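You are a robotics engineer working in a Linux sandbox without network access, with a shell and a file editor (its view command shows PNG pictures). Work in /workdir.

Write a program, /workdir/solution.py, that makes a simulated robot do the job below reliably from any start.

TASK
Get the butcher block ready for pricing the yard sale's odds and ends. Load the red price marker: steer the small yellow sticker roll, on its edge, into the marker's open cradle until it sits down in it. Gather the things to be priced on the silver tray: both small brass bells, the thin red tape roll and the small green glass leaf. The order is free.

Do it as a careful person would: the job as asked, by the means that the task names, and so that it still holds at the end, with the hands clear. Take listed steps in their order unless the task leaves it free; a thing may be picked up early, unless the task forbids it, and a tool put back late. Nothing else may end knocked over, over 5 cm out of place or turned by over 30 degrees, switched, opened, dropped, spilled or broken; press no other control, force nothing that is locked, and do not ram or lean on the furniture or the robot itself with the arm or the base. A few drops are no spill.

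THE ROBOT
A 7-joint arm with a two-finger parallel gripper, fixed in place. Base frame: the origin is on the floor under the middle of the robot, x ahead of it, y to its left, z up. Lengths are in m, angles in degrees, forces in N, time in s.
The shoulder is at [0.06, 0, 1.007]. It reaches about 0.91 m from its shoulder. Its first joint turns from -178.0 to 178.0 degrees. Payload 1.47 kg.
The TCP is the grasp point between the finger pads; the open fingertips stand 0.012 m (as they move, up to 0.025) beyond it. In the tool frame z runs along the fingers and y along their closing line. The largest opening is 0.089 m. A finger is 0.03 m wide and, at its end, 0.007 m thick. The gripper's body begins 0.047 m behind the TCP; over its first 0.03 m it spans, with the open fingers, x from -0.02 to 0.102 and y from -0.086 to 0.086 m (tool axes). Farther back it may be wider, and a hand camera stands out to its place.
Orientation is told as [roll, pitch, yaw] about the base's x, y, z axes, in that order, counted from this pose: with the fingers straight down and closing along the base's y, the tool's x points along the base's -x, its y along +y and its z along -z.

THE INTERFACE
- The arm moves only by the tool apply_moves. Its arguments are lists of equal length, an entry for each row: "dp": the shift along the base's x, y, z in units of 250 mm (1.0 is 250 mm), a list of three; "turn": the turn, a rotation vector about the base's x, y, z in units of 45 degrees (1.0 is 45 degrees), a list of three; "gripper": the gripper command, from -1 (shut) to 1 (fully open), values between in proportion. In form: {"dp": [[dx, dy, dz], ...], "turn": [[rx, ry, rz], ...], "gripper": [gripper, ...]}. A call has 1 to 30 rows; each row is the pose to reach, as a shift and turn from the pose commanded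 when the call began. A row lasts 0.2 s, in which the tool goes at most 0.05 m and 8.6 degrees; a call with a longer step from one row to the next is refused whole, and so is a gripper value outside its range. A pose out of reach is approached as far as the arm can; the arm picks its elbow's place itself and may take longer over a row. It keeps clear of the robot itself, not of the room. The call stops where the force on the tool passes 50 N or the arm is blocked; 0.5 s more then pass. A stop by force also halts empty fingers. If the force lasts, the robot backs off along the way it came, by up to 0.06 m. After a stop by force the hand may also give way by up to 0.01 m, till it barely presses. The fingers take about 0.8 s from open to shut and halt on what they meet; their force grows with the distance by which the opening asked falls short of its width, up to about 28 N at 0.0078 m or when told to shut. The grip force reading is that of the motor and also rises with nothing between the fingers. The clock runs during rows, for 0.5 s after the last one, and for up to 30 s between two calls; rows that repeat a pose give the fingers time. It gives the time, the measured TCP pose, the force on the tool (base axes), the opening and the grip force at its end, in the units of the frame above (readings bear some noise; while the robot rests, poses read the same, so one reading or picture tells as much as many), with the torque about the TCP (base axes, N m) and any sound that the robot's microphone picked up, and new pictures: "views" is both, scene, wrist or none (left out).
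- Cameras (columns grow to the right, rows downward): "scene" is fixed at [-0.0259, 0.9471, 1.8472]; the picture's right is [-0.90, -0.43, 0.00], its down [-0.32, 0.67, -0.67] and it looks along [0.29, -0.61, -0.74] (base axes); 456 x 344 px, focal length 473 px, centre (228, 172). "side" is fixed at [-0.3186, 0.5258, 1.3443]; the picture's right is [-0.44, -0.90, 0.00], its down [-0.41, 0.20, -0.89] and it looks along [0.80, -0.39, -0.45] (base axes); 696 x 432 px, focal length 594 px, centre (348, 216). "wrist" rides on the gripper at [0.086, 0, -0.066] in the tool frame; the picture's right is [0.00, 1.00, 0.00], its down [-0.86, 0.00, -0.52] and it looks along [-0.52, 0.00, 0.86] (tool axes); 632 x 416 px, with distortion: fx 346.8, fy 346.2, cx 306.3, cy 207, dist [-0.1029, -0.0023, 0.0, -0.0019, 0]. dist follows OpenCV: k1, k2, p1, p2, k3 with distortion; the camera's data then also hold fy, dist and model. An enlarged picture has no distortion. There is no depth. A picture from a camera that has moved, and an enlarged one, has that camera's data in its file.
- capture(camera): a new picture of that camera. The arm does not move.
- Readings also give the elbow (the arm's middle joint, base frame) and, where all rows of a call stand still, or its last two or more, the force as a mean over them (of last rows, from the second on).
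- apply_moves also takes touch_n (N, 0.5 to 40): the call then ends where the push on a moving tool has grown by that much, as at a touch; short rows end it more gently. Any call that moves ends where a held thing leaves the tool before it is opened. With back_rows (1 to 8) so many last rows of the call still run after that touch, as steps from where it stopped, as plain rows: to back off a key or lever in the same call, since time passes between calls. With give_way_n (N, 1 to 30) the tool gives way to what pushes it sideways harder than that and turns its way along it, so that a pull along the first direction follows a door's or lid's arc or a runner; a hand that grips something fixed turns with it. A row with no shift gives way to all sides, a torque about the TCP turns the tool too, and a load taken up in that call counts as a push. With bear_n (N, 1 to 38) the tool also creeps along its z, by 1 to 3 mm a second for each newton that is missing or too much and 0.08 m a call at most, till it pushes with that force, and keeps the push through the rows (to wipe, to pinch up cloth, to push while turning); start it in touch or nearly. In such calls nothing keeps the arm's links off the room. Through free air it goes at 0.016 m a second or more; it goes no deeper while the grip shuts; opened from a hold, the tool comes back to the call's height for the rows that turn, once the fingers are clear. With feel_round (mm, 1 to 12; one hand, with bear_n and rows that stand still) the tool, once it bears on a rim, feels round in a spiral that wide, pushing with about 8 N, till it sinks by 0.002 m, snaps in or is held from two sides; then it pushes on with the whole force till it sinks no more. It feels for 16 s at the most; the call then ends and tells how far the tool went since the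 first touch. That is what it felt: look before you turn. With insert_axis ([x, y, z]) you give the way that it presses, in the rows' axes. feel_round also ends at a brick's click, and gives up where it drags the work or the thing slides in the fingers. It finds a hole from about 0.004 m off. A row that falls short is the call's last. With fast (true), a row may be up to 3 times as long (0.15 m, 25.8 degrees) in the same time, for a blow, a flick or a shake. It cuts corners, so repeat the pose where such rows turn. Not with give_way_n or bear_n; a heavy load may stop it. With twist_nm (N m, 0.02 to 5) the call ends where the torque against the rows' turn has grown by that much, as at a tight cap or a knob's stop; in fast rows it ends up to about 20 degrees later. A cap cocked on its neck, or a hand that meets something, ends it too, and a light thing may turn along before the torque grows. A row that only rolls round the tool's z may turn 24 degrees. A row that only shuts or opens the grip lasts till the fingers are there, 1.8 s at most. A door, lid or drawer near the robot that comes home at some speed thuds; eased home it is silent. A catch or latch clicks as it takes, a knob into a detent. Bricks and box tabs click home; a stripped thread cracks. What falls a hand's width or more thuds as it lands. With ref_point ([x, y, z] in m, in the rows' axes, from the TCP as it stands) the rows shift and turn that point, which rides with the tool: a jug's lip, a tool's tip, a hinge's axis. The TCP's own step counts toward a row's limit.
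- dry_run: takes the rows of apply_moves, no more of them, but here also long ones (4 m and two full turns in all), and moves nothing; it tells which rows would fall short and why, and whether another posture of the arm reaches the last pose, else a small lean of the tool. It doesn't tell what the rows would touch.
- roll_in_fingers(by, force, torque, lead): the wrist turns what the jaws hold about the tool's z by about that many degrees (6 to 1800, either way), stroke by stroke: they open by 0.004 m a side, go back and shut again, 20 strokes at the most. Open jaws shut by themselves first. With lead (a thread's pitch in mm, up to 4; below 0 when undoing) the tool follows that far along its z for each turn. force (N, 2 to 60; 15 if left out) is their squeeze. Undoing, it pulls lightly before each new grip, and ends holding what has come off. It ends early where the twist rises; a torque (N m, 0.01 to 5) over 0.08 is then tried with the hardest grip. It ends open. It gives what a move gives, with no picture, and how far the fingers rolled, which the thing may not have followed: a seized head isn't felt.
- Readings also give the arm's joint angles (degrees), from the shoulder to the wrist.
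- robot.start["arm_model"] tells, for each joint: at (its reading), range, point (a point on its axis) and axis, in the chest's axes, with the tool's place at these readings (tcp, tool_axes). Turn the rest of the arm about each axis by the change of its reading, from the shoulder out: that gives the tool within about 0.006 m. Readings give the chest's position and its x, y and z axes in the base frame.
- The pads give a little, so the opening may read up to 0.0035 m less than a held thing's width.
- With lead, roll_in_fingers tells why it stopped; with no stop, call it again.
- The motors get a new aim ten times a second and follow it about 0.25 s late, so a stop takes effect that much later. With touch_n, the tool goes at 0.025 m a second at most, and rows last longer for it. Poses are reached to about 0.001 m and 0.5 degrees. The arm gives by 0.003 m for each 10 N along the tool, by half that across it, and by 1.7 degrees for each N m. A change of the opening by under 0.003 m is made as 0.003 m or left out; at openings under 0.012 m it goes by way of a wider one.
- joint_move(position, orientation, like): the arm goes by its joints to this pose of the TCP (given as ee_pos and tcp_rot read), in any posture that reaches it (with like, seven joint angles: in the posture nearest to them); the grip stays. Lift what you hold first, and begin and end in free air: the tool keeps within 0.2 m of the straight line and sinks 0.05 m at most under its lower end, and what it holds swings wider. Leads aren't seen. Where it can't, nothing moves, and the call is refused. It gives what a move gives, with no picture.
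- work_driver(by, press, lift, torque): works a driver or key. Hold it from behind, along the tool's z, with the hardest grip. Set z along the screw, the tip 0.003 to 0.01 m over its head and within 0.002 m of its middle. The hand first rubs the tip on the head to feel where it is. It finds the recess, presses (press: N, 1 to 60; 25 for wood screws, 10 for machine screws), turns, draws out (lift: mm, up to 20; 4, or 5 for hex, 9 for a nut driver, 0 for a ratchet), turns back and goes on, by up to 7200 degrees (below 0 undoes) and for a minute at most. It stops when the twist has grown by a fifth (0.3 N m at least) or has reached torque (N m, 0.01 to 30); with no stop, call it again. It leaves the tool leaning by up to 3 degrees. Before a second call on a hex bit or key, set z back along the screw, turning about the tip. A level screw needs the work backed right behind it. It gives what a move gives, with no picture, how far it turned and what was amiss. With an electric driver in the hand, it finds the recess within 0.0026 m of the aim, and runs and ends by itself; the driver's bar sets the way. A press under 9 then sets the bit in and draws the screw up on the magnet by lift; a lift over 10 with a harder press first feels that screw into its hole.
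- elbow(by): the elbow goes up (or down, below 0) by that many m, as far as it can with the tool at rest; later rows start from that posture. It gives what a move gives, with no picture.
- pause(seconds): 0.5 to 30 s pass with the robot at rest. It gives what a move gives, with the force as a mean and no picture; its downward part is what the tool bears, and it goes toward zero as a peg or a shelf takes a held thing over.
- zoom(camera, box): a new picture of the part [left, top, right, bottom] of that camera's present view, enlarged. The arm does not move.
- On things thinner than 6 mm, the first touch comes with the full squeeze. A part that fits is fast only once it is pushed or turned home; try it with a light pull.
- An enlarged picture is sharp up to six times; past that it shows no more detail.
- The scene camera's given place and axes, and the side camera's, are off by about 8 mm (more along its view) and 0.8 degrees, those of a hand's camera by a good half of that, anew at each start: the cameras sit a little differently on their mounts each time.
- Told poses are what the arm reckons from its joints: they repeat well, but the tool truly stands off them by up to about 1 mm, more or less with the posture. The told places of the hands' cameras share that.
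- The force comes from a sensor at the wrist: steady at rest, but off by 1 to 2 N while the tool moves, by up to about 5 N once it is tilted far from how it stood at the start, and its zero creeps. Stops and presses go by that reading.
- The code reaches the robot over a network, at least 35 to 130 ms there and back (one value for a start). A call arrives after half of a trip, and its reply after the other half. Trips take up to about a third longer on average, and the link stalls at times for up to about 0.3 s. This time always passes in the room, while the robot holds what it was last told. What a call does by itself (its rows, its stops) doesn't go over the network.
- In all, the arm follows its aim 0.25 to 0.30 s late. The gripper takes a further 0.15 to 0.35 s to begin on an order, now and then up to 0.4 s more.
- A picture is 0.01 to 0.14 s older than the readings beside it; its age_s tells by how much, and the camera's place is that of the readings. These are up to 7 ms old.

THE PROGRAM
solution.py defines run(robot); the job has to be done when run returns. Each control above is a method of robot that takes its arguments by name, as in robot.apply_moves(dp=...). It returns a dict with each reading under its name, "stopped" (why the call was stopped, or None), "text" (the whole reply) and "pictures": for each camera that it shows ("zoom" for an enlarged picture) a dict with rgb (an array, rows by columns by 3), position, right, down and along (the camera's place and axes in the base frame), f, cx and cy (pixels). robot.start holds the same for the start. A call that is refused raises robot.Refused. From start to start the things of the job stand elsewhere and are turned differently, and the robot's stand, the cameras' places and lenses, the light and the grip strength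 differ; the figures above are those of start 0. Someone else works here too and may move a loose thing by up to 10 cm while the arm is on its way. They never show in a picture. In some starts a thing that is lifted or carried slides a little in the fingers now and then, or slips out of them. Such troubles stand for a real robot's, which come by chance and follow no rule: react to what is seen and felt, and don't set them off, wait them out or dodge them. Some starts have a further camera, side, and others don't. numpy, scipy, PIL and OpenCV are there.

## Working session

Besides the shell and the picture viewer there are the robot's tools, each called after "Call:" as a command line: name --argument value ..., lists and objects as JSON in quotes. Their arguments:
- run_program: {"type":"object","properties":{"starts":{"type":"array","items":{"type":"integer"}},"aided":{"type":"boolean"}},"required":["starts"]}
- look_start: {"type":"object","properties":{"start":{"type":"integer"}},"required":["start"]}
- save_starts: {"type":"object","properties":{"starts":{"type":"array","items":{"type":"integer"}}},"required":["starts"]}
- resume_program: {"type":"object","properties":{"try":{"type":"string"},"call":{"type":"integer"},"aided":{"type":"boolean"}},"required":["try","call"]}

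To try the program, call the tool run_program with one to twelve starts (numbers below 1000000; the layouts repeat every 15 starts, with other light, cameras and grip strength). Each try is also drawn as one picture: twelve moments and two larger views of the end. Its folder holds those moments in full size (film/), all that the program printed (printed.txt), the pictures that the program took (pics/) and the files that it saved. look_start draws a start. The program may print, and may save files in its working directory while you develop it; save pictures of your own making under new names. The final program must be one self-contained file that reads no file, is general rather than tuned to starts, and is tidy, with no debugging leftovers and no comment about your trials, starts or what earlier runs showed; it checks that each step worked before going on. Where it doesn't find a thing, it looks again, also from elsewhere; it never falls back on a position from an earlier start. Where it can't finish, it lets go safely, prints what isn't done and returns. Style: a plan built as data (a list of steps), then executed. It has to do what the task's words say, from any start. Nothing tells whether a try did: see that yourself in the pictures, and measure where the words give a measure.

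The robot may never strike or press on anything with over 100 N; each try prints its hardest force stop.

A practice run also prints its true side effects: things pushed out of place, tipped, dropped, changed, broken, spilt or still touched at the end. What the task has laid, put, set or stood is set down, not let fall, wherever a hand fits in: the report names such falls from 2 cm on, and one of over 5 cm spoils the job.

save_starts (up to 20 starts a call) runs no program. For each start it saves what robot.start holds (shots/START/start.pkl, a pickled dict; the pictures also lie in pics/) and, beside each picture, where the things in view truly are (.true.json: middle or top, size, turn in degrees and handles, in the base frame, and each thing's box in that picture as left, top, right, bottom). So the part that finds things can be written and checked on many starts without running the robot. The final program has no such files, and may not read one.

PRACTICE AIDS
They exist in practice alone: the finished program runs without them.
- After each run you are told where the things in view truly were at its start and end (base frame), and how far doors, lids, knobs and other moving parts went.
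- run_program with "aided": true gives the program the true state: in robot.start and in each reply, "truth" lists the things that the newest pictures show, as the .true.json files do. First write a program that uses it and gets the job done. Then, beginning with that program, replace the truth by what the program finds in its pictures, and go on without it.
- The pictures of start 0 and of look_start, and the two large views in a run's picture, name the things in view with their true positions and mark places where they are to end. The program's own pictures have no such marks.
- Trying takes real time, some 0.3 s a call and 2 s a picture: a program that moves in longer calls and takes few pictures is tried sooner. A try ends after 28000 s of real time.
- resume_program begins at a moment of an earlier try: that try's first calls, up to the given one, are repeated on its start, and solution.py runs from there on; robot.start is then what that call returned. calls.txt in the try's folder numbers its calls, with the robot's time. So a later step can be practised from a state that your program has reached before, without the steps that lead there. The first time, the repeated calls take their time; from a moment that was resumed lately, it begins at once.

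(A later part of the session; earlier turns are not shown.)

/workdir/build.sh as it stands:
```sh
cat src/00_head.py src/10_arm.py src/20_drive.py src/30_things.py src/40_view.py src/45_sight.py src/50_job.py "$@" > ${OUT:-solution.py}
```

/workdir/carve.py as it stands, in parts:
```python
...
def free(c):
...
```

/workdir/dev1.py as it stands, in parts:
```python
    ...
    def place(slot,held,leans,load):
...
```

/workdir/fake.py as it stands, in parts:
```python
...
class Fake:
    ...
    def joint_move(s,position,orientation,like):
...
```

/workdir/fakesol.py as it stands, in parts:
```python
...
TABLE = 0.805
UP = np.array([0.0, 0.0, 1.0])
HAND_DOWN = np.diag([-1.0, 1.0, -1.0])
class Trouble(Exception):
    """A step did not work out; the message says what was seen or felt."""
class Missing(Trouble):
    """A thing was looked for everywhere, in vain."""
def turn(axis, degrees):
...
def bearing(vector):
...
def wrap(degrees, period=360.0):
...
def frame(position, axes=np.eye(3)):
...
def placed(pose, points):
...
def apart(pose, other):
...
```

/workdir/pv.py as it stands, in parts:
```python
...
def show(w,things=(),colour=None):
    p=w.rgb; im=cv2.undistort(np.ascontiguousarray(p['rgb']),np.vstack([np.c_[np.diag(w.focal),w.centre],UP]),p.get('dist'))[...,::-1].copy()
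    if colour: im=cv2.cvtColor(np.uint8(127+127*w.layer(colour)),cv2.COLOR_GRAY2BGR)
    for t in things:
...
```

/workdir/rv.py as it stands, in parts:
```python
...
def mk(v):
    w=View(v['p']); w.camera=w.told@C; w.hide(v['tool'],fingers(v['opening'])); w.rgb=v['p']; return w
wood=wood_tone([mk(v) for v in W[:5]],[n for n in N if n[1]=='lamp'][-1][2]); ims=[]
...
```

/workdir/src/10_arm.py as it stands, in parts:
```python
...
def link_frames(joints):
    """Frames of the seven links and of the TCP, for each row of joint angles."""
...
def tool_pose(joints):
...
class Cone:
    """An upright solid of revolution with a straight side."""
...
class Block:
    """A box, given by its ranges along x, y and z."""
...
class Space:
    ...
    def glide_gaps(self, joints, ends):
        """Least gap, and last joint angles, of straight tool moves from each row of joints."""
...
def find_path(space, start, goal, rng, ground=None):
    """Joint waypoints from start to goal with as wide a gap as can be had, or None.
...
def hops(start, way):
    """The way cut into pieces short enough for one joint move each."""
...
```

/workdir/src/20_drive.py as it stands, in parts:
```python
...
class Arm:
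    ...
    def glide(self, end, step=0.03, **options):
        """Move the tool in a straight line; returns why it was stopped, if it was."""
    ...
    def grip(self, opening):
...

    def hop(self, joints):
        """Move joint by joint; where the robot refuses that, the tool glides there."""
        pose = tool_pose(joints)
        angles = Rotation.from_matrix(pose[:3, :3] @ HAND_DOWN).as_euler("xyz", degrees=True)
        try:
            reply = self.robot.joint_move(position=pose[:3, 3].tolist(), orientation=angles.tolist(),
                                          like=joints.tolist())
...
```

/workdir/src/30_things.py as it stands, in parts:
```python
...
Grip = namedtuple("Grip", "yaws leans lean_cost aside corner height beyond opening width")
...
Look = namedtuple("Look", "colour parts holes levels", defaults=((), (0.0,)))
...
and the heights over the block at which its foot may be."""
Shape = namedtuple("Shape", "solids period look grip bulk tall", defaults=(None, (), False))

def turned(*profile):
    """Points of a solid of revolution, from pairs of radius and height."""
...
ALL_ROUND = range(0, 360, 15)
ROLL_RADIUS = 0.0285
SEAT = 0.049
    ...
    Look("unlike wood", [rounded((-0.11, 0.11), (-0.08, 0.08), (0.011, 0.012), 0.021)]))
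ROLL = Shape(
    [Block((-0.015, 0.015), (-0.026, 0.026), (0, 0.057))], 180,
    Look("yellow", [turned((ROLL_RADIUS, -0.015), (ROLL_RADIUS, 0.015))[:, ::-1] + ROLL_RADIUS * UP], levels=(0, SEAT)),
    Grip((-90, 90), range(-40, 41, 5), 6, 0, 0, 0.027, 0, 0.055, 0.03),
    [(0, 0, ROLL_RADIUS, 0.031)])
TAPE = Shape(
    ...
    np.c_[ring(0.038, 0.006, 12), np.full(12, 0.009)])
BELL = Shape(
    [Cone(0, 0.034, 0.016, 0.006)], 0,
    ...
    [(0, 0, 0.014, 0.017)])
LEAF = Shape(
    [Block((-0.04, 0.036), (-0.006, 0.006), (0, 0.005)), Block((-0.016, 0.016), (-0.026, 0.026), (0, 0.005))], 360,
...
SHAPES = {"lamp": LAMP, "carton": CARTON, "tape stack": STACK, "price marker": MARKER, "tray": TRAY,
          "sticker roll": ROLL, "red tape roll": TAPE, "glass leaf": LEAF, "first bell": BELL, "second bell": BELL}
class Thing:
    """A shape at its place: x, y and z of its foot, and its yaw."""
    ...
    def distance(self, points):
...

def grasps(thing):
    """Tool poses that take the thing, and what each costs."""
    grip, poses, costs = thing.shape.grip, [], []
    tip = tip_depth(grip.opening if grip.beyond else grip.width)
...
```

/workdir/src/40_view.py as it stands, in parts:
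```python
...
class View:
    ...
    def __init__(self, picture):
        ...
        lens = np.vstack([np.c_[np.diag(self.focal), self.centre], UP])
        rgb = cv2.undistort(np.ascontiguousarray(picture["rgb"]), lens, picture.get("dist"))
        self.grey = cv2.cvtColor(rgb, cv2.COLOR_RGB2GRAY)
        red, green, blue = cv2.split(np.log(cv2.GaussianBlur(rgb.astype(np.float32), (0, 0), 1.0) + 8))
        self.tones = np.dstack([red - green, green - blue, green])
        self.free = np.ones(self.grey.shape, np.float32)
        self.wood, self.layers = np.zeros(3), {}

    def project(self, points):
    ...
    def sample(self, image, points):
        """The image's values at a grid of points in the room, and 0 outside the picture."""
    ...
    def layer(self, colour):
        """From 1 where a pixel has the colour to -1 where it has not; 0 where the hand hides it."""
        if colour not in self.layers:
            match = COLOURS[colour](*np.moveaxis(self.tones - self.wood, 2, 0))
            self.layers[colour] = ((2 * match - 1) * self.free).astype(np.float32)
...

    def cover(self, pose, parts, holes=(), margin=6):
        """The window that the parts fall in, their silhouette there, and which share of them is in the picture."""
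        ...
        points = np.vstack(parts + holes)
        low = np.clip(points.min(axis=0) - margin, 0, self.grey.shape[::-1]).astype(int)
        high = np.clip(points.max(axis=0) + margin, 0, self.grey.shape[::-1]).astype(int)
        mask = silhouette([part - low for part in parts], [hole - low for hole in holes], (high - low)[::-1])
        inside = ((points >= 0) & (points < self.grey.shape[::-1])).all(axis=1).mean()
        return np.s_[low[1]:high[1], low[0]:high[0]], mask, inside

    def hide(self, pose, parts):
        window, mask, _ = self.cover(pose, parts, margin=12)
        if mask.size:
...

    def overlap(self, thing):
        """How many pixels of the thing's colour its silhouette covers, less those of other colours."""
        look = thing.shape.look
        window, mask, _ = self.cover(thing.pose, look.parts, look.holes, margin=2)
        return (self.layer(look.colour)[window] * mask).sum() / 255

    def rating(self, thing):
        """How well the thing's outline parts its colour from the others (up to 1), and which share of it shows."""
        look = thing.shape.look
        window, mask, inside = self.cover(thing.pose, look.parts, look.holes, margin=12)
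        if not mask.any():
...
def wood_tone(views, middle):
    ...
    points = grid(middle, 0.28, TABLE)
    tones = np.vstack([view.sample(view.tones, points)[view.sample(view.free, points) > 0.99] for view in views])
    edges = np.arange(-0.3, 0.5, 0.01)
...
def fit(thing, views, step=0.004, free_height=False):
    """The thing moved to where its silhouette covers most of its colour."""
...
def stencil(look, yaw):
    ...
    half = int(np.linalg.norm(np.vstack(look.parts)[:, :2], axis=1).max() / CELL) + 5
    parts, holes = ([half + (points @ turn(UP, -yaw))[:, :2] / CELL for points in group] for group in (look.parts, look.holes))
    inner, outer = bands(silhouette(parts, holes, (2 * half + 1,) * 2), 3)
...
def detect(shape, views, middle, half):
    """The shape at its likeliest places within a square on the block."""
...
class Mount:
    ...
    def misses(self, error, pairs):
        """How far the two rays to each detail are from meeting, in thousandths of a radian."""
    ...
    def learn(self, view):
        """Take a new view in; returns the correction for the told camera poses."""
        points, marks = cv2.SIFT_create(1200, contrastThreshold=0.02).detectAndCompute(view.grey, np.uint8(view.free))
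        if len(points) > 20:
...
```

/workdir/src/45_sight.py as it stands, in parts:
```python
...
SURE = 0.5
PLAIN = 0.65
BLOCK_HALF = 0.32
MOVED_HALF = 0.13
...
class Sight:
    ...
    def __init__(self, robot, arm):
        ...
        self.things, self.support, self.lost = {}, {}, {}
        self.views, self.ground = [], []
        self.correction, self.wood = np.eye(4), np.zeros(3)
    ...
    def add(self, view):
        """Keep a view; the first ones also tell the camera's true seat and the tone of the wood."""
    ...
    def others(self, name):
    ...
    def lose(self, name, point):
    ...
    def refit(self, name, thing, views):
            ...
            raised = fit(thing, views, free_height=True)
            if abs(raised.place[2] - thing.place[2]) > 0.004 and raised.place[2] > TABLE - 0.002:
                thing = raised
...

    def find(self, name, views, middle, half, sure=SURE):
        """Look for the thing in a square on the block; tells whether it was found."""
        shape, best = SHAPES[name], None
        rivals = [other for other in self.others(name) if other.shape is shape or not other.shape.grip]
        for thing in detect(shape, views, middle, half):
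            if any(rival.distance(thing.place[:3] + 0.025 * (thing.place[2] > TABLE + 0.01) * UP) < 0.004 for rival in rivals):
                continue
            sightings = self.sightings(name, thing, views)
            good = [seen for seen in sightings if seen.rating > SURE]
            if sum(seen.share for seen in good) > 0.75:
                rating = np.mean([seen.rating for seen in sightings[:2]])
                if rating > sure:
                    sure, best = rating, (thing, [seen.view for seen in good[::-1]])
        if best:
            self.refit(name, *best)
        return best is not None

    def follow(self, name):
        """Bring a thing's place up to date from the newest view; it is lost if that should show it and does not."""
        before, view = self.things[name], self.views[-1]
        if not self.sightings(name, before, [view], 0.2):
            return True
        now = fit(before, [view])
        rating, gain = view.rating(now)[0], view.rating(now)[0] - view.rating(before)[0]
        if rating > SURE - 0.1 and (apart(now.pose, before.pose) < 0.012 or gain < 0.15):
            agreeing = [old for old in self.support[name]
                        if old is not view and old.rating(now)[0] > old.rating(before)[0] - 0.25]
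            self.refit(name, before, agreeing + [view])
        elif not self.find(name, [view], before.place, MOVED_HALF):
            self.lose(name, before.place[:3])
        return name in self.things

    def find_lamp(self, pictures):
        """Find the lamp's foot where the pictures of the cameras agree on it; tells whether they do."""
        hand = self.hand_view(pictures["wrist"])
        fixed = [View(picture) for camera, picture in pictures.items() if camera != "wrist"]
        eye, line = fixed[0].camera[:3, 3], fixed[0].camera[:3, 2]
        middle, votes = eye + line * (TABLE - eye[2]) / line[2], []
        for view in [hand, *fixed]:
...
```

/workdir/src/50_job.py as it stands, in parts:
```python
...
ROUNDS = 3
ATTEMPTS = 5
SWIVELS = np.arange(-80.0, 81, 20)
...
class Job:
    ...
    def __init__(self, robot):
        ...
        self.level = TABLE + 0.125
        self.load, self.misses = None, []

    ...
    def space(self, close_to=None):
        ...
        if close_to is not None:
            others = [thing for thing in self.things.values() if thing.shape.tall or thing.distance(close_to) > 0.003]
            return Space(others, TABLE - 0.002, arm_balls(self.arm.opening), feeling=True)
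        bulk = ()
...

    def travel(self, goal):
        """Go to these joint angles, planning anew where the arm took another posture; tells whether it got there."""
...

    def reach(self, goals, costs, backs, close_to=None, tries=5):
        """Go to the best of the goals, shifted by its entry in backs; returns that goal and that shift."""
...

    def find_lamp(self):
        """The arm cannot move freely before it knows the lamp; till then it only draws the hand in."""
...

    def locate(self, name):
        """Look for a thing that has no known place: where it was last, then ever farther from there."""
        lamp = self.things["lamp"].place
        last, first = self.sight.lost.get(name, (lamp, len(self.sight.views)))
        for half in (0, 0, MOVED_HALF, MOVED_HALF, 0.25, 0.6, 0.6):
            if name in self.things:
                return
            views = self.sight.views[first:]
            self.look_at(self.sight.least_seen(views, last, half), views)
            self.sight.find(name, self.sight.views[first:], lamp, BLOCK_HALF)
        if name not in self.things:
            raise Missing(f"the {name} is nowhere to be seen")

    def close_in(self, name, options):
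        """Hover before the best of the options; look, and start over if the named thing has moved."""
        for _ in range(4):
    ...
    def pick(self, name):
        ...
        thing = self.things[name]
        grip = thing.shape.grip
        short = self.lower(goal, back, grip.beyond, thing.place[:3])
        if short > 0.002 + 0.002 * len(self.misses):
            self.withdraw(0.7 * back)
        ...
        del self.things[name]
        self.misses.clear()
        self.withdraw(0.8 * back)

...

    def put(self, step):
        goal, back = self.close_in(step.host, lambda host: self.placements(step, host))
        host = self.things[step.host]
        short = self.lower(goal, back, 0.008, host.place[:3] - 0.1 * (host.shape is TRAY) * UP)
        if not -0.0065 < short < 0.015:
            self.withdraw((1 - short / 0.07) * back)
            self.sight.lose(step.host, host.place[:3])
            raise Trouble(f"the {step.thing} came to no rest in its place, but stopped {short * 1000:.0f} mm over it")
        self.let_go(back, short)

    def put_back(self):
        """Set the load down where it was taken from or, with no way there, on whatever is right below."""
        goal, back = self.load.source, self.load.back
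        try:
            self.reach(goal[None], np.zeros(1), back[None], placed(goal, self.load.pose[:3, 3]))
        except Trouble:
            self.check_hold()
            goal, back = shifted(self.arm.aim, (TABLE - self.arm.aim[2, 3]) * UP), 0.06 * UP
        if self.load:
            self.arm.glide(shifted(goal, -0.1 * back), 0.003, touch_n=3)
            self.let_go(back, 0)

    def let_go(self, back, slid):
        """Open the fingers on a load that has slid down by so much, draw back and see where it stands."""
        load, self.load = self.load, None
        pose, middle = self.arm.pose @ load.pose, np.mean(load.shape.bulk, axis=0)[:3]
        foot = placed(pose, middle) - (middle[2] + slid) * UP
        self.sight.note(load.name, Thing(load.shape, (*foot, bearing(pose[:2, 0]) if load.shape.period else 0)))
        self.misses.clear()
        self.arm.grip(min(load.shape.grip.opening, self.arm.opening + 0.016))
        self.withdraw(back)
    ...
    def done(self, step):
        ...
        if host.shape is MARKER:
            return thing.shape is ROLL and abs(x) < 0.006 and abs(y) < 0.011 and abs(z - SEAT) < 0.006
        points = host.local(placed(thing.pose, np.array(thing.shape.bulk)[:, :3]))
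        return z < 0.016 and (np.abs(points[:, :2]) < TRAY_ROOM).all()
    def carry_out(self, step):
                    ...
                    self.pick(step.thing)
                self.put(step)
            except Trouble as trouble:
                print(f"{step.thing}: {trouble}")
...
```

View /workdir/v/a.png

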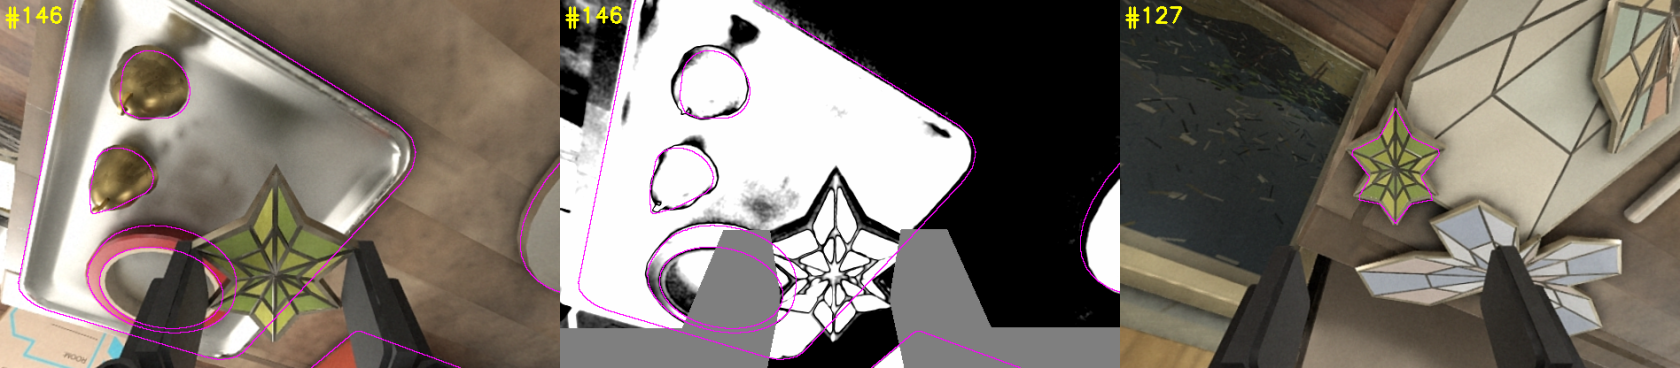

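```bash
cd /workdir && python3 - <<'E'
def sub(f,*pairs):
    s=open(f).read()
    for a,b in pairs:
        if isinstance(a,tuple):
            i=s.index(a[0]); j=s.index(a[1],i); s=s[:i]+b+s[j:]
        else:
            assert s.count(a)==1,(f,a,s.count(a)); s=s.replace(a,b)
    open(f,'w').write(s)
import inspect; open('sub.py','w').write('''def sub(f,*pairs):
    s=open(f).read()
    for a,b in pairs:
        if isinstance(a,tuple):
            i=s.index(a[0]); j=s.index(a[1],i); s=s[:i]+b+s[j:]
        else:
            assert s.count(a)==1,(f,a,s.count(a)); s=s.replace(a,b)
    open(f,'w').write(s)
''')
sub('src/40_view.py',
('''        rgb = cv2.undistort(np.ascontiguousarray(picture["rgb"]), lens, picture.get("dist"))
        self.grey = cv2.cvtColor(rgb, cv2.COLOR_RGB2GRAY)
        red, green, blue = cv2.split(np.log(cv2.GaussianBlur(rgb.astype(np.float32), (0, 0), 1.0) + 8))
        self.tones = np.dstack([red - green, green - blue, green])
        self.free = np.ones(self.grey.shape, np.float32)
        self.wood, self.layers = np.zeros(3), {}
''','''        self.rgb = cv2.undistort(np.ascontiguousarray(picture["rgb"]), lens, picture.get("dist"))
        self.size, self.free = self.rgb.shape[1::-1], np.ones(self.rgb.shape[:2], np.float32)
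        self.wood, self.layers = np.zeros(3), {}

    def tones(self):
        red, green, blue = cv2.split(np.log(cv2.GaussianBlur(self.rgb.astype(np.float32), (0, 0), 1.0) + 8))
        return np.dstack([red - green, green - blue, green])
'''),
('self.tones - self.wood','self.tones() - self.wood'),('view.sample(view.tones, points)','view.sample(view.tones(), points)'),
('points.min(axis=0) - margin, 0, self.grey.shape[::-1])','points.min(axis=0) - margin, 0, self.size)'),
('points.max(axis=0) + margin, 0, self.grey.shape[::-1])','points.max(axis=0) + margin, 0, self.size)'),
('(points < self.grey.shape[::-1])','(points < self.size)'),
('detectAndCompute(view.grey,','detectAndCompute(view.rgb,'),
('def cover(self, pose, parts, holes=(), margin=6):','def cover(self, pose, parts, holes=(), margin=12):'),
('self.cover(pose, parts, margin=12)','self.cover(pose, parts)'),('look.holes, margin=12)','look.holes)'),
(('    def overlap(','    def rating('),'''    def overlap(self, thing):
        """How much of the thing's colour its silhouette covers, less how much of it lies just outside."""
        look = thing.shape.look
        window, mask, _ = self.cover(thing.pose, look.parts, look.holes)
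        if not mask.size:
            return 0.0
        weights = 1.5 * mask.astype(np.float32) - 0.5 * cv2.dilate(mask, np.ones((15, 15))).astype(np.float32)
        return float((self.layer(look.colour)[window] * weights).sum()) / 255

'''))
sub('src/30_things.py',
('Shape = namedtuple("Shape", "solids period look grip bulk tall", defaults=(None, (), False))',
 '''Shape = namedtuple("Shape", "solids period look grip bulk fallen tall", defaults=(None, (), None, False))
Shape.__doc__ = """A kind of thing: the solids to keep clear of, the yaw after which it looks the same (0 if it is
round), its look and its grip, the balls that enclose it when carried, and its shape once fallen over."""'''),
('ROLL = Shape(\n','''FLAT_ROLL = Shape(
    [Cone(0, 0.03, ROLL_RADIUS)], 0,
    Look("yellow", [turned((ROLL_RADIUS, 0), (ROLL_RADIUS, 0.03))]),
    Grip(ALL_ROUND, (-55, -50, -45, -40), 0, 0, 0.011, 0.003, 0, 0.078, 0.057),
    [(0, 0, 0.015, 0.033)])
ROLL = Shape(
'''),
('    [(0, 0, ROLL_RADIUS, 0.031)])','    [(0, 0, ROLL_RADIUS, 0.031)], FLAT_ROLL)'),
(('BELL = Shape(','LEAF = Shape('),'''BELL_POINTS = turned((0.0148, 0.001), (0.0068, 0.023), (0.001, 0.034))
TIPPED_BELL = Shape(
    [Block((-0.006, 0.032), (-0.016, 0.016), (0, 0.031))], 360,
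    Look("brass", [placed(frame(0.015 * UP, turn((0, 1, 0), 110)), BELL_POINTS)]),
    Grip((0, 180, -20, 20, 160, 200), range(-30, 31, 10), 25, 0, 0, 0.004, 0, 0.05, 0.031),
    [(0.009, 0, 0.015, 0.022)])
BELL = Shape(
    [Cone(0, 0.034, 0.016, 0.006)], 0,
    Look("brass", [BELL_POINTS]),
    Grip(ALL_ROUND, range(-45, 46, 5), 25, 0, 0.011, 0, 0.005, 0.048, 0.029),
    [(0, 0, 0.014, 0.017)], TIPPED_BELL)
'''))
sub('src/45_sight.py',
('thing.place[2]) > 0.004 and raised','thing.place[2]) > 0.006 and raised'),
(('    def find(self','    def find_lamp('),'''    def find(self, name, views, middle, half, sure=SURE):
        """Look for the thing in a square on the block; tells whether it was found with a rating over `sure`.

        It may have fallen over once it has been handled, and it cannot stand within a big thing or its twin.
        """
        shape, best = SHAPES[name], None
        rivals = [other for other in self.others(name) if not other.shape.grip or other.shape.look.colour == shape.look.colour]
        fallen = detect(shape.fallen, views, middle, half) if shape.fallen and name in self.handled else []
        for thing in detect(shape, views, middle, half) + fallen:
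            core = thing.place[:3] + (0.025 * UP if thing.place[2] > TABLE + 0.01 else 0)
            sightings = self.sightings(name, thing, views)
            good = [seen for seen in sightings if seen.rating > SURE]
            if sum(seen.share for seen in good) > 0.75 and all(rival.distance(core) > 0.004 for rival in rivals):
                rating = np.mean([seen.rating for seen in sightings[:2]]) - (0.05 if thing in fallen else 0)
                if rating > sure:
                    sure, best = rating, (thing, [seen.view for seen in good[::-1]])
        if best:
            self.refit(name, *best)
        return best is not None

    def follow(self, name):
        """Bring a thing's place up to date from the newest view; it is lost if that should show it and does not."""
        before, view = self.things[name], self.views[-1]
        if not self.sightings(name, before, [view], 0.2):
            return True
        now = fit(before, [view])
        rating, gain = view.rating(now)[0], view.rating(now)[0] - view.rating(before)[0]
        gone = rating < 0.3 or apart(now.pose, before.pose) > 0.012 and gain > 0.15
        if (gone or rating < PLAIN) and self.find(name, [view], before.place, MOVED_HALF, SURE if gone else max(SURE, rating + 0.1)):
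            return True
        if gone:
            self.lose(name, before.place[:3])
            return False
        agreeing = [old for old in self.support[name] if old is not view and old.rating(now)[0] > old.rating(before)[0] - 0.25]
        self.refit(name, before, agreeing + [view])
        return True

'''),
("self.views, self.ground = [], []","self.views, self.ground, self.handled = [], [], set()"))
sub('src/20_drive.py',
(('    def hop(','\n\n\n'),'''    def hop(self, joints):
        """Move joint by joint; the robot may refuse that."""
        pose = tool_pose(joints)
        angles = Rotation.from_matrix(pose[:3, :3] @ HAND_DOWN).as_euler("xyz", degrees=True)
        reply = self.robot.joint_move(position=pose[:3, 3].tolist(), orientation=angles.tolist(), like=joints.tolist())
        return self.note(reply, pose)'''))
sub('src/50_job.py',
('''            others = [thing for thing in self.things.values() if thing.shape.tall or thing.distance(close_to) > 0.003]
''','''            others = [thing for thing in self.things.values() if not thing.stands_at(close_to)]
'''),
("self.load, self.misses = None, []","self.load, self.misses, self.sought_in_vain = None, [], set()"),
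(('    def travel(','    def reach('),'''    def hop(self, joints, space):
        """One piece of a way; where the robot refuses it the tool glides, if that is free. Tells whether it moved."""
        try:
            self.moved(self.arm.hop(joints))
        except self.robot.Refused:
            if space.glide_gaps(self.arm.joints, tool_pose(joints)[None])[0][0] < 0.012:
                return False
            self.moved(self.arm.glide(tool_pose(joints)))
        return True

    def travel(self, goal):
        """Go to these joint angles, planning anew where the arm took another posture; tells whether it got there."""
        space = self.space()
        for _ in range(5):
            way = find_path(space, self.arm.joints, goal, self.rng, self.sight.ground if self.load else None)
            if way is None:
                return False
            pieces = hops(self.arm.joints, way)
            for joints in pieces:
                if not self.hop(joints, space):
                    break
                if joints is pieces[-1]:
                    return True
                strayed = np.diff(link_frames([joints, self.arm.joints])[:, :, :3, 3], axis=0)
                if np.abs(strayed).max() > 0.02 or abs(joints[6] - self.arm.joints[6]) > 60:
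                    break
        return False

'''),
(('    def locate(','    def close_in('),'''    def locate(self, name):
        """Look for a thing that has no known place: where it was last, then ever farther from there."""
        lamp = self.things["lamp"].place
        last, first = self.sight.lost.get(name, (lamp, len(self.sight.views)))
        for half in (0, 0, MOVED_HALF, MOVED_HALF, 0.25, 0.6, 0.6, 0.6):
            if name in self.things or name in self.sought_in_vain:
                break
            views = self.sight.views[first:]
            self.look_at(self.sight.least_seen(views, last, half), views)
            self.sight.find(name, self.sight.views[first:], lamp, BLOCK_HALF)
        if name not in self.things:
            self.sought_in_vain.add(name)
            raise Missing(f"the {name} is nowhere to be seen")

'''),
('''        grip = thing.shape.grip
        short = self.lower(''','''        grip = thing.shape.grip
        self.sight.handled.add(name)
        short = self.lower('''),
(('    def put(self','    def put_back('),'''    def put(self, step):
        """Set the load down on its host. It may touch early, having slid; the more tries agree on that, the earlier."""
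        goal, back = self.close_in(step.host, lambda host: self.placements(step, host))
        host = self.things[step.host]
        short = self.lower(goal, back, 0.008, host.place[:3])
        if not -0.0065 < short < 0.01 + 0.005 * len(self.misses):
            self.withdraw((1 - short / 0.07) * back)
            self.sight.lose(step.host, host.place[:3])
            raise Trouble(f"the {step.thing} did not come to rest in its place, but stopped {short * 1000:.0f} mm over it")
        self.let_go(back)

    def stand_up(self):
        """Turn the roll, which was lying flat, about the fingers' closing line and set it down on its edge."""
        load, across = self.load, np.array([0.0, 1.0, 0.0])
        up = np.cross(load.pose[:3, 2], across)
        up *= -np.sign(up[2])
        upright = frame(placed(load.pose, 0.015 * UP) - ROLL_RADIUS * up, np.transpose([np.cross(across, up), across, up]))
        spot = placed(load.source, load.pose[:3, 3])
        yaws, tilts = np.transpose(list(product(ALL_ROUND, range(-15, 16, 5))))
        rests = np.array([frame(spot, turn(UP, yaw) @ turn(across, tilt)) for yaw, tilt in zip(yaws, tilts)])
        goal, back = self.reach(rests @ np.linalg.inv(upright), 2 * tilts ** 2, np.tile(0.065 * UP, (len(rests), 1)), spot)
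        short = self.lower(goal, back, 0.008, spot)
        if short > 0.015:
            self.withdraw((1 - short / 0.07) * back)
            raise Trouble(f"the {load.name} met something {short * 1000:.0f} mm over the block")
        self.load = load._replace(shape=ROLL, pose=upright)
        self.let_go(back)

'''),
("            self.let_go(back, 0)\n","            self.let_go(back)\n"),
(('    def let_go(','        self.misses.clear()\n        self.arm.grip(min'),'''    def let_go(self, back):
        """Open the fingers on the load, draw back and see where it stands."""
        load, self.load = self.load, None
        pose, middle = self.arm.pose @ load.pose, np.mean(load.shape.bulk, axis=0)[:3]
        foot = placed(pose, middle) - placed(frame((0, 0, 0), turn(UP, bearing(pose[:2, 0]))), middle)
        foot[2] = TABLE + min(load.shape.look.levels, key=lambda level: abs(TABLE + level + 0.01 - foot[2]))
        self.sight.note(load.name, Thing(load.shape, (*foot, bearing(pose[:2, 0]) if load.shape.period else 0)))
'''),
("self.arm.grip(min(load.shape.grip.opening, self.arm.opening + 0.016))","self.arm.grip(self.arm.opening + 0.015)"),
("            return thing.shape is ROLL and abs(x) < 0.006 and abs(y) < 0.011 and abs(z - SEAT) < 0.006\n",
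 "            askew = abs(wrap(thing.place[3] - host.place[3], 180))\n            return thing.shape is ROLL and abs(x) < 0.006 and abs(y) < 0.011 and abs(z - SEAT) < 0.009 and askew < 15\n"),
("                self.put(step)\n","                if self.load.shape is FLAT_ROLL:\n                    self.stand_up()\n                else:\n                    self.put(step)\n"),
("ATTEMPTS = 5","ATTEMPTS = 6"))
sub('src/30_things.py',
('''

def grasps(thing):''','''
    def stands_at(self, foot):
        """Whether this is the small thing with that foot, or a low one that the foot is in or on."""
        if self.shape.grip:
            return np.linalg.norm(self.place[:3] - foot) < 0.003
        return not self.shape.tall and self.distance(foot) < 0.003


def grasps(thing):'''))
sub('pv.py',("w.rgb=v['p']; ",""),(("    p=w.rgb; im=","    if colour:"),"    im=w.rgb[...,::-1].copy()\n"))
sub('rv.py',("w.rgb=v['p']; ",""))
E
bash two.sh t20.py | cut -c1-250
```

```text
Traceback (most recent call last):
  File "/workdir/t20.py", line 26, in <module>
    line+=' missing%s'%list(s.missing)
                            ^^^^^^^^^
AttributeError: 'Sight' object has no attribute 'missing'
Traceback (most recent call last):
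  File "/workdir/t20.py", line 26, in <module>
    line+=' missing%s'%list(s.missing)
                            ^^^^^^^^^
AttributeError: 'Sight' object has no attribute 'missing'
```

```bash
cd /workdir && ls && wc -l src/* && cat build.sh && cat src/00_head.py src/10_arm.py
```

```text
allfake.sh
ba.py
build.sh
cam0.pkl
caps.py
carve.py
data.py
dev1.py
dev2.py
dev3.py
dev_common.py
fake.py
fakesol.py
handeye.pkl
handeye0.pkl
kin.py
lib0.py
mont.py
mont2.py
ortho.py
over.py
pics
pv.py
runs
rv.py
shots
showvox.py
solution.py
src
start0
starts.pkl
sub.py
t1.py
t10.py
t11.py
t12.py
t13.py
t14.py
t15.py
t16.py
t17.py
t18.py
t19.py
t2.py
t20.py
t21.py
t22.py
t23.py
t3.py
t4.py
t5.py
t6.py
t7.py
t8.py
t9.py
two.sh
v
vox.pkl
   73 src/00_head.py
  317 src/10_arm.py
   42 src/20_drive.py
  130 src/30_things.py
  210 src/40_view.py
  190 src/45_sight.py
  418 src/50_job.py
 1380 total
cat src/00_head.py src/10_arm.py src/20_drive.py src/30_things.py src/40_view.py src/45_sight.py src/50_job.py "$@" > ${OUT:-solution.py}
"""Get the butcher block ready for pricing.

The sticker roll goes into the price marker's cradle; both bells, the red tape roll and the
glass leaf go on the tray. Things are found by fitting their shapes to the pictures, and every
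move is checked against a model of the whole arm, since the wrist cannot feel a link's contact.
Lengths are in m and angles in degrees.
"""
from collections import namedtuple
from itertools import product

import cv2
import numpy as np
from scipy import ndimage, optimize
from scipy.spatial import ConvexHull
from scipy.spatial.transform import Rotation

TABLE = 0.805
UP = np.array([0.0, 0.0, 1.0])
HAND_DOWN = np.diag([-1.0, 1.0, -1.0])


class Trouble(Exception):
    """A step did not work out; the message says what was seen or felt."""


class Missing(Trouble):
    """A thing was looked for everywhere, in vain."""


def turn(axis, degrees):
    return Rotation.from_rotvec(np.asarray(axis, float) * degrees, degrees=True).as_matrix()


def heading(degrees):
    return np.array([np.cos(np.radians(degrees)), np.sin(np.radians(degrees)), 0.0])


def bearing(vector):
    return np.degrees(np.arctan2(vector[1], vector[0]))


def wrap(degrees, period=360.0):
    return (degrees + period / 2) % period - period / 2


def frame(position, axes=np.eye(3)):
    pose = np.eye(4)
    pose[:3, :3], pose[:3, 3] = axes, position
    return pose


def hand_pose(position, yaw, lean=0.0):
    """Fingers down, the camera looking towards yaw; a lean swings them that way."""
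    return frame(position, Rotation.from_euler("ZY", (yaw, -lean), degrees=True).as_matrix() @ HAND_DOWN)


def shifted(pose, shift):
    return frame(pose[:3, 3] + shift, pose[:3, :3])


def placed(pose, points):
    return np.asarray(points, float) @ pose[:3, :3].T + pose[:3, 3]


def ring(radius, z, count=24):
    a = np.linspace(0, 2 * np.pi, count, endpoint=False)
    return np.c_[radius * np.cos(a), radius * np.sin(a), np.full(count, z)]


def apart(pose, other):
    return np.linalg.norm(pose[:3, 3] - other[:3, 3])


# ---------------------------------------------------------------- the arm's shape and reach

SHOULDER = np.array([0.06, 0.0, 1.007])
LINKS = ((0, 0, 0), (-90, 0, 0), (90, 0, 0.293), (90, 0.0525, 0), (90, 0.0775, 0.3425),
         (90, 0, 0), (-90, 0.076, 0.097), (0, 0, 0.1498))
LOWEST_JOINTS = np.array([-150.0, -95, -90, 36, -110, -20, -163])
HIGHEST_JOINTS = np.array([150.0, 95, 90, 157, 110, 118, 163])
SLACK = np.array([15.0, 12, 25, 5, 20, 12, 6])
JOINT_COST = np.array([1.0, 1.0, 0.8, 0.8, 0.4, 0.4, 0.2])
FULL_OPENING = 0.0888
TOOL = 7
CAPSULES = (
    (1, (0, 0, -0.01), (0, 0, 0.085), 0.052),
    (1, (0, -0.108, 0.09), (0, -0.108, 0), 0.052),
    (2, (0, 0, -0.15), (0, 0, -0.06), 0.048),
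    (2, (0.022, 0.012, -0.032), (0.05, 0.027, 0), 0.048),
    (2, (0.0525, -0.005, 0), (0.0525, -0.07, 0), 0.048),
    (3, (0.026, -0.028, 0.068), (0.0775, -0.085, 0.068), 0.048),
    (3, (0.0775, -0.085, 0.034), (0.0775, -0.085, 0), 0.048),
    (3, (0.0775, -0.115, 0), (0.0775, -0.19, 0), 0.048),
    (4, (0, 0.012, -0.125), (0, 0.048, -0.07), 0.046),
    (4, (0, 0.049, -0.045), (0, 0.05, 0), 0.044),
    (4, (0, 0.008, -0.09), (0, 0.02, -0.045), 0.04),
    (5, (0, 0, 0.02), (0.076, -0.003, 0), 0.044),
    (5, (0.076, 0.025, 0), (0.076, 0.1, 0), 0.044),
    (TOOL, (0, -0.018, -0.125), (0, -0.018, -0.08), 0.038),
    (TOOL, (0, 0.018, -0.125), (0, 0.018, -0.08), 0.038),
    (TOOL, (-0.012, -0.036, -0.063), (-0.012, 0.036, -0.063), 0.02),
    (TOOL, (0.012, -0.036, -0.063), (0.012, 0.036, -0.063), 0.02),
    (TOOL, (-0.045, 0, -0.088), (-0.045, 0, -0.11), 0.026),
    (TOOL, (0.05, 0, -0.11), (0.068, 0, -0.095), 0.016),
    (TOOL, (0.087, -0.005, -0.073), (0.087, 0.005, -0.073), 0.026),
)


def link_frames(joints):
    """Frames of the seven links and of the TCP, for each row of joint angles."""
    joints = np.atleast_2d(joints)
    angles = np.radians(np.c_[joints, np.zeros(len(joints))])
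    angles[:, 3] = np.pi - angles[:, 3]
    frames = np.empty((len(joints), 8, 4, 4))
    pose = frame(SHOULDER)
    for i, (twist, a, d) in enumerate(LINKS):
        ct, st = np.cos(np.radians(twist)), np.sin(np.radians(twist))
        c, s = np.cos(angles[:, i]), np.sin(angles[:, i])
        step = np.tile([[0, 0, 0, a], [0, 0, -st, -st * d], [0, 0, ct, ct * d], [0, 0, 0, 1]],
                       (len(joints), 1, 1))
        step[:, :3, 0] = np.c_[c, s * ct, s * st]
        step[:, :3, 1] = np.c_[-s, c * ct, c * st]
        pose = frames[:, i] = pose @ step
    return frames


def tool_pose(joints):
    return link_frames(joints)[0, TOOL]


def solve(joints, goals, rounds=25, free=np.ones(7)):
    """Least joint motion to the goal poses, as the arm itself tracks; also which got there."""
    joints = np.array(joints, float, ndmin=2)
    for _ in range(rounds):
        frames = link_frames(joints)
        tool = frames[:, TOOL]
        twist = Rotation.from_matrix(goals[..., :3, :3] @ tool[:, :3, :3].transpose(0, 2, 1))
        miss = np.c_[goals[..., :3, 3] - tool[:, :3, 3], twist.as_rotvec()]
        if np.abs(miss).max() < 1e-4:
            break
        axes = frames[:, :7, :3, 2] * (free * (1, 1, 1, -1, 1, 1, 1))[:, None]
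        levers = tool[:, None, :3, 3] - frames[:, :7, :3, 3]
        rates = np.concatenate([np.cross(axes, levers), axes], axis=2)
        normal = rates.transpose(0, 2, 1) @ rates + 1e-5 * np.eye(6)
        step = np.degrees((rates @ np.linalg.solve(normal, miss[:, :, None]))[:, :, 0])
        joints += step / np.maximum(1, np.abs(step).max(axis=1, keepdims=True) / 20)
    return joints, np.abs(miss).max(axis=1) < 1e-3


def in_range(joints, slack=0.0):
    return ((joints > LOWEST_JOINTS - slack) & (joints < HIGHEST_JOINTS + slack)).all(axis=-1)


def postures(goals, swivels):
    """Joint angles for each goal pose with the upper arm turned by its swivel; also which are possible."""
    goals = np.asarray(goals)
    wrists = goals[:, :3, 3] - 0.25 * goals[:, :3, 2] - SHOULDER
    stretch = np.clip((np.linalg.norm(wrists, axis=1) - 0.3) / 0.42, 0, 1)
    seeds = np.tile([0.0, 0, 0, 0, 0, 65, 0], (len(goals), 1))
    seeds[:, 0] = bearing(wrists.T) + swivels * (1 - 0.75 * stretch)
    seeds[:, 1], seeds[:, 2], seeds[:, 3] = 85 * stretch - 20, -swivels, 145 - 95 * stretch
    seeds[:, 4] = 0.7 * stretch * swivels
    level = link_frames(seeds)[:, TOOL, :3, :3].transpose(0, 2, 1) @ goals[:, :3, :3]
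    seeds[:, 6] = bearing(level[:, :2, 0].T)
    joints, reached = solve(seeds, goals, free=np.arange(7) != 2)
    joints = wrap(joints)
    return joints, reached & in_range(joints)


def part_way(start, end, share):
    """The poses that share of the straight way from start to end."""
    spin = Rotation.from_matrix(end[..., :3, :3] @ np.swapaxes(start[..., :3, :3], -1, -2))
    poses = start + share * (end - start)
    poses[..., :3, :3] = Rotation.from_rotvec(share * spin.as_rotvec()).as_matrix() @ start[..., :3, :3]
    return poses


def tip_depth(opening):
    """How far the fingertips stand beyond the TCP: they swing on links 55 mm long."""
    return np.sqrt(0.055 ** 2 - (opening / 2 - 0.0089) ** 2) - 0.030


def arm_balls(opening, load=()):
    """The arm as rows of (link, x, y, z, radius), with balls for what it holds."""
    rows = []
    for link, start, end, radius in CAPSULES:
        count = 2 + int(np.linalg.norm(np.subtract(end, start)) / (0.8 * radius))
        rows += [(link, *point, radius) for point in np.linspace(start, end, count)]
    tip = tip_depth(opening)
    for side in (-1, 1):
        for out, back, radius in ((0.024, 0.074, 0.019), (0.018, 0.054, 0.018), (0.007, 0.036, 0.016)):
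            rows.append((TOOL, 0, side * (opening / 2 + out), tip - back, radius))
        rows += [(TOOL, x, side * (opening / 2 + 0.004), tip - back, 0.007)
                 for x in (-0.009, 0.009) for back in (0.007, 0.02)]
    return np.array(rows + [(TOOL, *ball) for ball in load])


class Cone:
    """An upright solid of revolution with a straight side."""

    def __init__(self, foot, top, radius, top_radius=None, middle=(0, 0)):
        self.middle, self.foot, self.top, self.radius = middle, foot, top, radius
        self.flare = 0.0 if top_radius is None else top_radius - radius

    def distance(self, points):
        out = np.hypot(points[..., 0] - self.middle[0], points[..., 1] - self.middle[1]) - self.radius
        up, height = points[..., 2] - self.foot, self.top - self.foot
        t = np.clip((out * self.flare + up * height) / (self.flare ** 2 + height ** 2), 0, 1)
        side = np.hypot(out - t * self.flare, up - t * height)
        ends = np.maximum(-up, up - height)
        within = out < self.flare * np.clip(up / height, 0, 1)
        return np.where(within, np.maximum(ends, -side), side)


class Block:
    """A box, given by its ranges along x, y and z."""

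    def __init__(self, *ranges):
        self.middle, self.half = np.mean(ranges, axis=1), np.ptp(ranges, axis=1) / 2
        self.corners = np.array(list(product(*ranges)))

    def distance(self, points):
        out = np.abs(points - self.middle) - self.half
        return np.linalg.norm(np.maximum(out, 0), axis=-1) + np.minimum(out.max(axis=-1), 0)


POST = Cone(0.7, 2.0, 0.045, middle=(-0.095, 0.17))
PEDESTAL = Cone(0.7, 1.05, 0.065, middle=SHOULDER)
WORK_SQUARE = 0.44


class Space:
    """Where the arm is free: its gap to the things, to a level below and to itself.

    The hand's gap to a low thing counts as more than it is: the hand would feel that, and it would not tip.
    A hand that feels its way may come closer still, and its fingertips may go below the level.
    It keeps within a square round the lamp, since the room beyond the block is not known.
    """

    def __init__(self, things, level, balls, feeling=False):
        self.things, self.level, self.ease = things, level, 4.0 if feeling else 2.0
        self.links, self.balls = balls[:, 0].astype(int), balls[:, 1:]
        self.aloft = self.balls[:, 3] > (0.017 if feeling else 0)

    def gaps(self, joints, fence=None):
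        """The least gap for each row of joint angles; none where the TCP is beyond a plane of the fence."""
        frames = link_frames(joints)
        carriers = frames[:, self.links]
        points = (carriers[..., :3, :3] @ self.balls[:, :3, None])[..., 0] + carriers[..., :3, 3]
        radii, hand = self.balls[:, 3], self.links == TOOL
        near, far = self.links <= 2, (self.links >= 5) & (radii > 0.017)
        between = np.linalg.norm(points[:, near, None] - points[:, None, far], axis=-1)
        gaps = [self.ease * (points[..., 2] - self.level - radii)[:, self.aloft],
                POST.distance(points) - radii - 0.01,
                PEDESTAL.distance(points[:, far]) - radii[far] - 0.01,
                (between - radii[near, None]).min(axis=1) - radii[far] - 0.01]
        low = hand | ((points[..., 2] - radii).min(axis=0) < TABLE + 0.17)
        for thing in self.things:
            parts, ease = (slice(None), 1) if thing.shape.tall else (low, self.ease)
            gap = thing.distance(points[:, parts]) - radii[parts]
            gaps.append(np.where(hand[parts], ease * gap, gap - 0.012))
            if thing.shape.tall:
                out = np.abs(points[:, hand, :2] - thing.place[:2]).max(axis=-1)
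                gaps.append(self.ease * (WORK_SQUARE - out - radii[hand]))
        if fence is not None:
            gaps.append(-np.sign(frames[:, TOOL, :, 3] @ fence.T))
        return np.min([part.min(axis=1) for part in gaps], axis=0)

    def glide_gaps(self, joints, ends):
        """Least gap, and last joint angles, of straight tool moves from each row of joints."""
        joints = np.atleast_2d(joints)
        starts = link_frames(joints)[:, TOOL]
        count = 1 + int(np.abs((ends - starts)[:, :3] * [0.12, 0.12, 0.12, 1]).max() / 0.025)
        gap = np.full(len(joints), np.inf)
        for i in range(count):
            joints, reached = solve(joints, part_way(starts, ends, (i + 1) / count), 6)
            gap = np.where(reached & in_range(joints, SLACK), np.minimum(gap, self.gaps(joints)), -1)
        return gap, joints


def tightness(gap):
    return np.clip(1 - gap / 0.05, 0, None) ** 2


def effort(joints, others):
    return np.linalg.norm((others - joints) * JOINT_COST, axis=-1)


class Route:
    """The search for a way between two postures that keeps a wanted gap, except close to its ends."""

    def __init__(self, space, start, goal, wanted, fence):
        self.space, self.ends, self.wanted, self.fence = space, np.array([start, goal]), wanted, fence
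        self.end_gaps = space.gaps(self.ends) - 0.004

    def free_part(self, start, end):
        """The postures on the straight way from start to end, as far as it is free; and if all of it is."""
        line = np.linspace(start, end, 2 + int(effort(start, end) / 1.5))[1:]
        needed = (self.end_gaps + 0.04 * self.wanted * effort(line[:, None], self.ends)).min(axis=1)
        for first in range(0, len(line), 24):
            part = slice(first, first + 24)
            tight = self.space.gaps(line[part], self.fence) < np.minimum(needed[part], self.wanted)
            if tight.any():
                return line[:first + tight.argmax()], False
        return line, True

    def samples(self, count, rng):
        """Free postures to try: most with the fingers down and drawn in between the ends, some near an end."""
        def between(values, margin):
            return rng.uniform(min(values) - margin, max(values) + margin, count)

        tools = link_frames(self.ends)[:, TOOL, :3, 3]
        outs = (tools - SHOULDER)[:, :2]
        reaches = 0.2 + rng.random(count) ** 1.3 * (np.linalg.norm(outs, axis=1).max() - 0.16)
        heights = rng.uniform(self.space.level + 0.04, max(TABLE + 0.19, tools[:, 2].max() + 0.04), count)
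        goals = [hand_pose(SHOULDER * (1, 1, 0) + (reach, 0, height), 180, lean)
                 for reach, height, lean in zip(reaches, heights, rng.normal(-8, 14, count))]
        joints, reached = postures(goals, between([0, *-self.ends[:, 2]], 25))
        joints = np.tile(joints, (3, 1, 1))
        joints[..., 0] += [between(bearing(outs.T), 15) for _ in joints]
        joints[..., 6] = [between(self.ends[:, 6], 30) for _ in joints]
        near = self.ends[rng.integers(2, size=count // 2)] + rng.normal(size=(count // 2, 7)) * 8 / JOINT_COST
        joints = rng.permutation(np.vstack([*joints[:, reached], near]))
        return joints[in_range(joints, SLACK) & (self.space.gaps(joints, self.fence) > self.wanted)][:count // 2]

    def search(self, targets):
        """Grow a tree from either end towards the targets until the two meet."""
        trees = [[[end]] for end in self.ends]
        for count, target in enumerate([self.ends[1], *targets]):
            tips = []
            for tree in trees[::-1 if count % 2 else 1]:
                branch = tree[np.argmin(effort(target, np.array([branch[-1] for branch in tree])))]
                line, arrived = self.free_part(branch[-1], target)
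                line = line if arrived else line[:-2]
                tree += [branch + [joints] for joints in line[::-10]]
                if not len(line):
                    break
                target = line[-1]
                tips.append(branch + [target])
            if len(tips) == 2 and arrived:
                first, second = tips[::-1 if count % 2 else 1]
                return first + second[-2::-1]
        return None

    def shorten(self, way, rng):
        """Cut the way's corners, and draw the remaining ones in."""
        for _ in range(4):
            way = self.skipping(way)
            for i in list(range(1, len(way) - 1)) * 6:
                straight = way[i - 1] + rng.uniform(0.2, 0.8) * (way[i + 1] - way[i - 1])
                corner = way[i] + rng.random(7) ** 2 * (straight - way[i])
                if self.free_part(way[i - 1], corner)[1] and self.free_part(corner, way[i + 1])[1]:
                    way[i] = corner
        return self.skipping(way)[1:]

    def skipping(self, way):
        kept, i = way[:1], 0
        while i < len(way) - 1:
            i = next(j for j in range(len(way) - 1, i, -1) if j == i + 1 or self.free_part(way[i], way[j])[1])
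            kept.append(way[i])
        return kept


def find_path(space, start, goal, rng, ground=None):
    """Joint waypoints from start to goal with as wide a gap as can be had, or None.

    With points on the ground given, the TCP stays low and between them where it can.
    """
    fence = None
    if ground is not None:
        tools = link_frames([start, goal])[:, TOOL, :3, 3]
        outline = ConvexHull(np.vstack([ground, tools[:, :2]])).equations - (0, 0, 0.015)
        fence = np.vstack([np.insert(outline, 2, 0, axis=1), (0, 0, 1, -max(TABLE + 0.17, *tools[:, 2]) - 0.02)])
    for wanted, count, bounds in ((0.04, 400, fence), (0.028, 1000, fence), (0.018, 2500, fence), (0.018, 4000, None)):
        route = Route(space, start, goal, wanted, bounds)
        way = route.search(route.samples(count, rng))
        if way:
            return route.shorten(way, rng)
    return None


def hops(start, way):
    """The way cut into pieces short enough for one joint move each."""
    pieces = []
    for begin, end in zip([start] + way, way):
        count = 1 + int(effort(begin, end) / 40)
        pieces += list(np.linspace(begin, end, count + 1)[1:])
    return pieces
```

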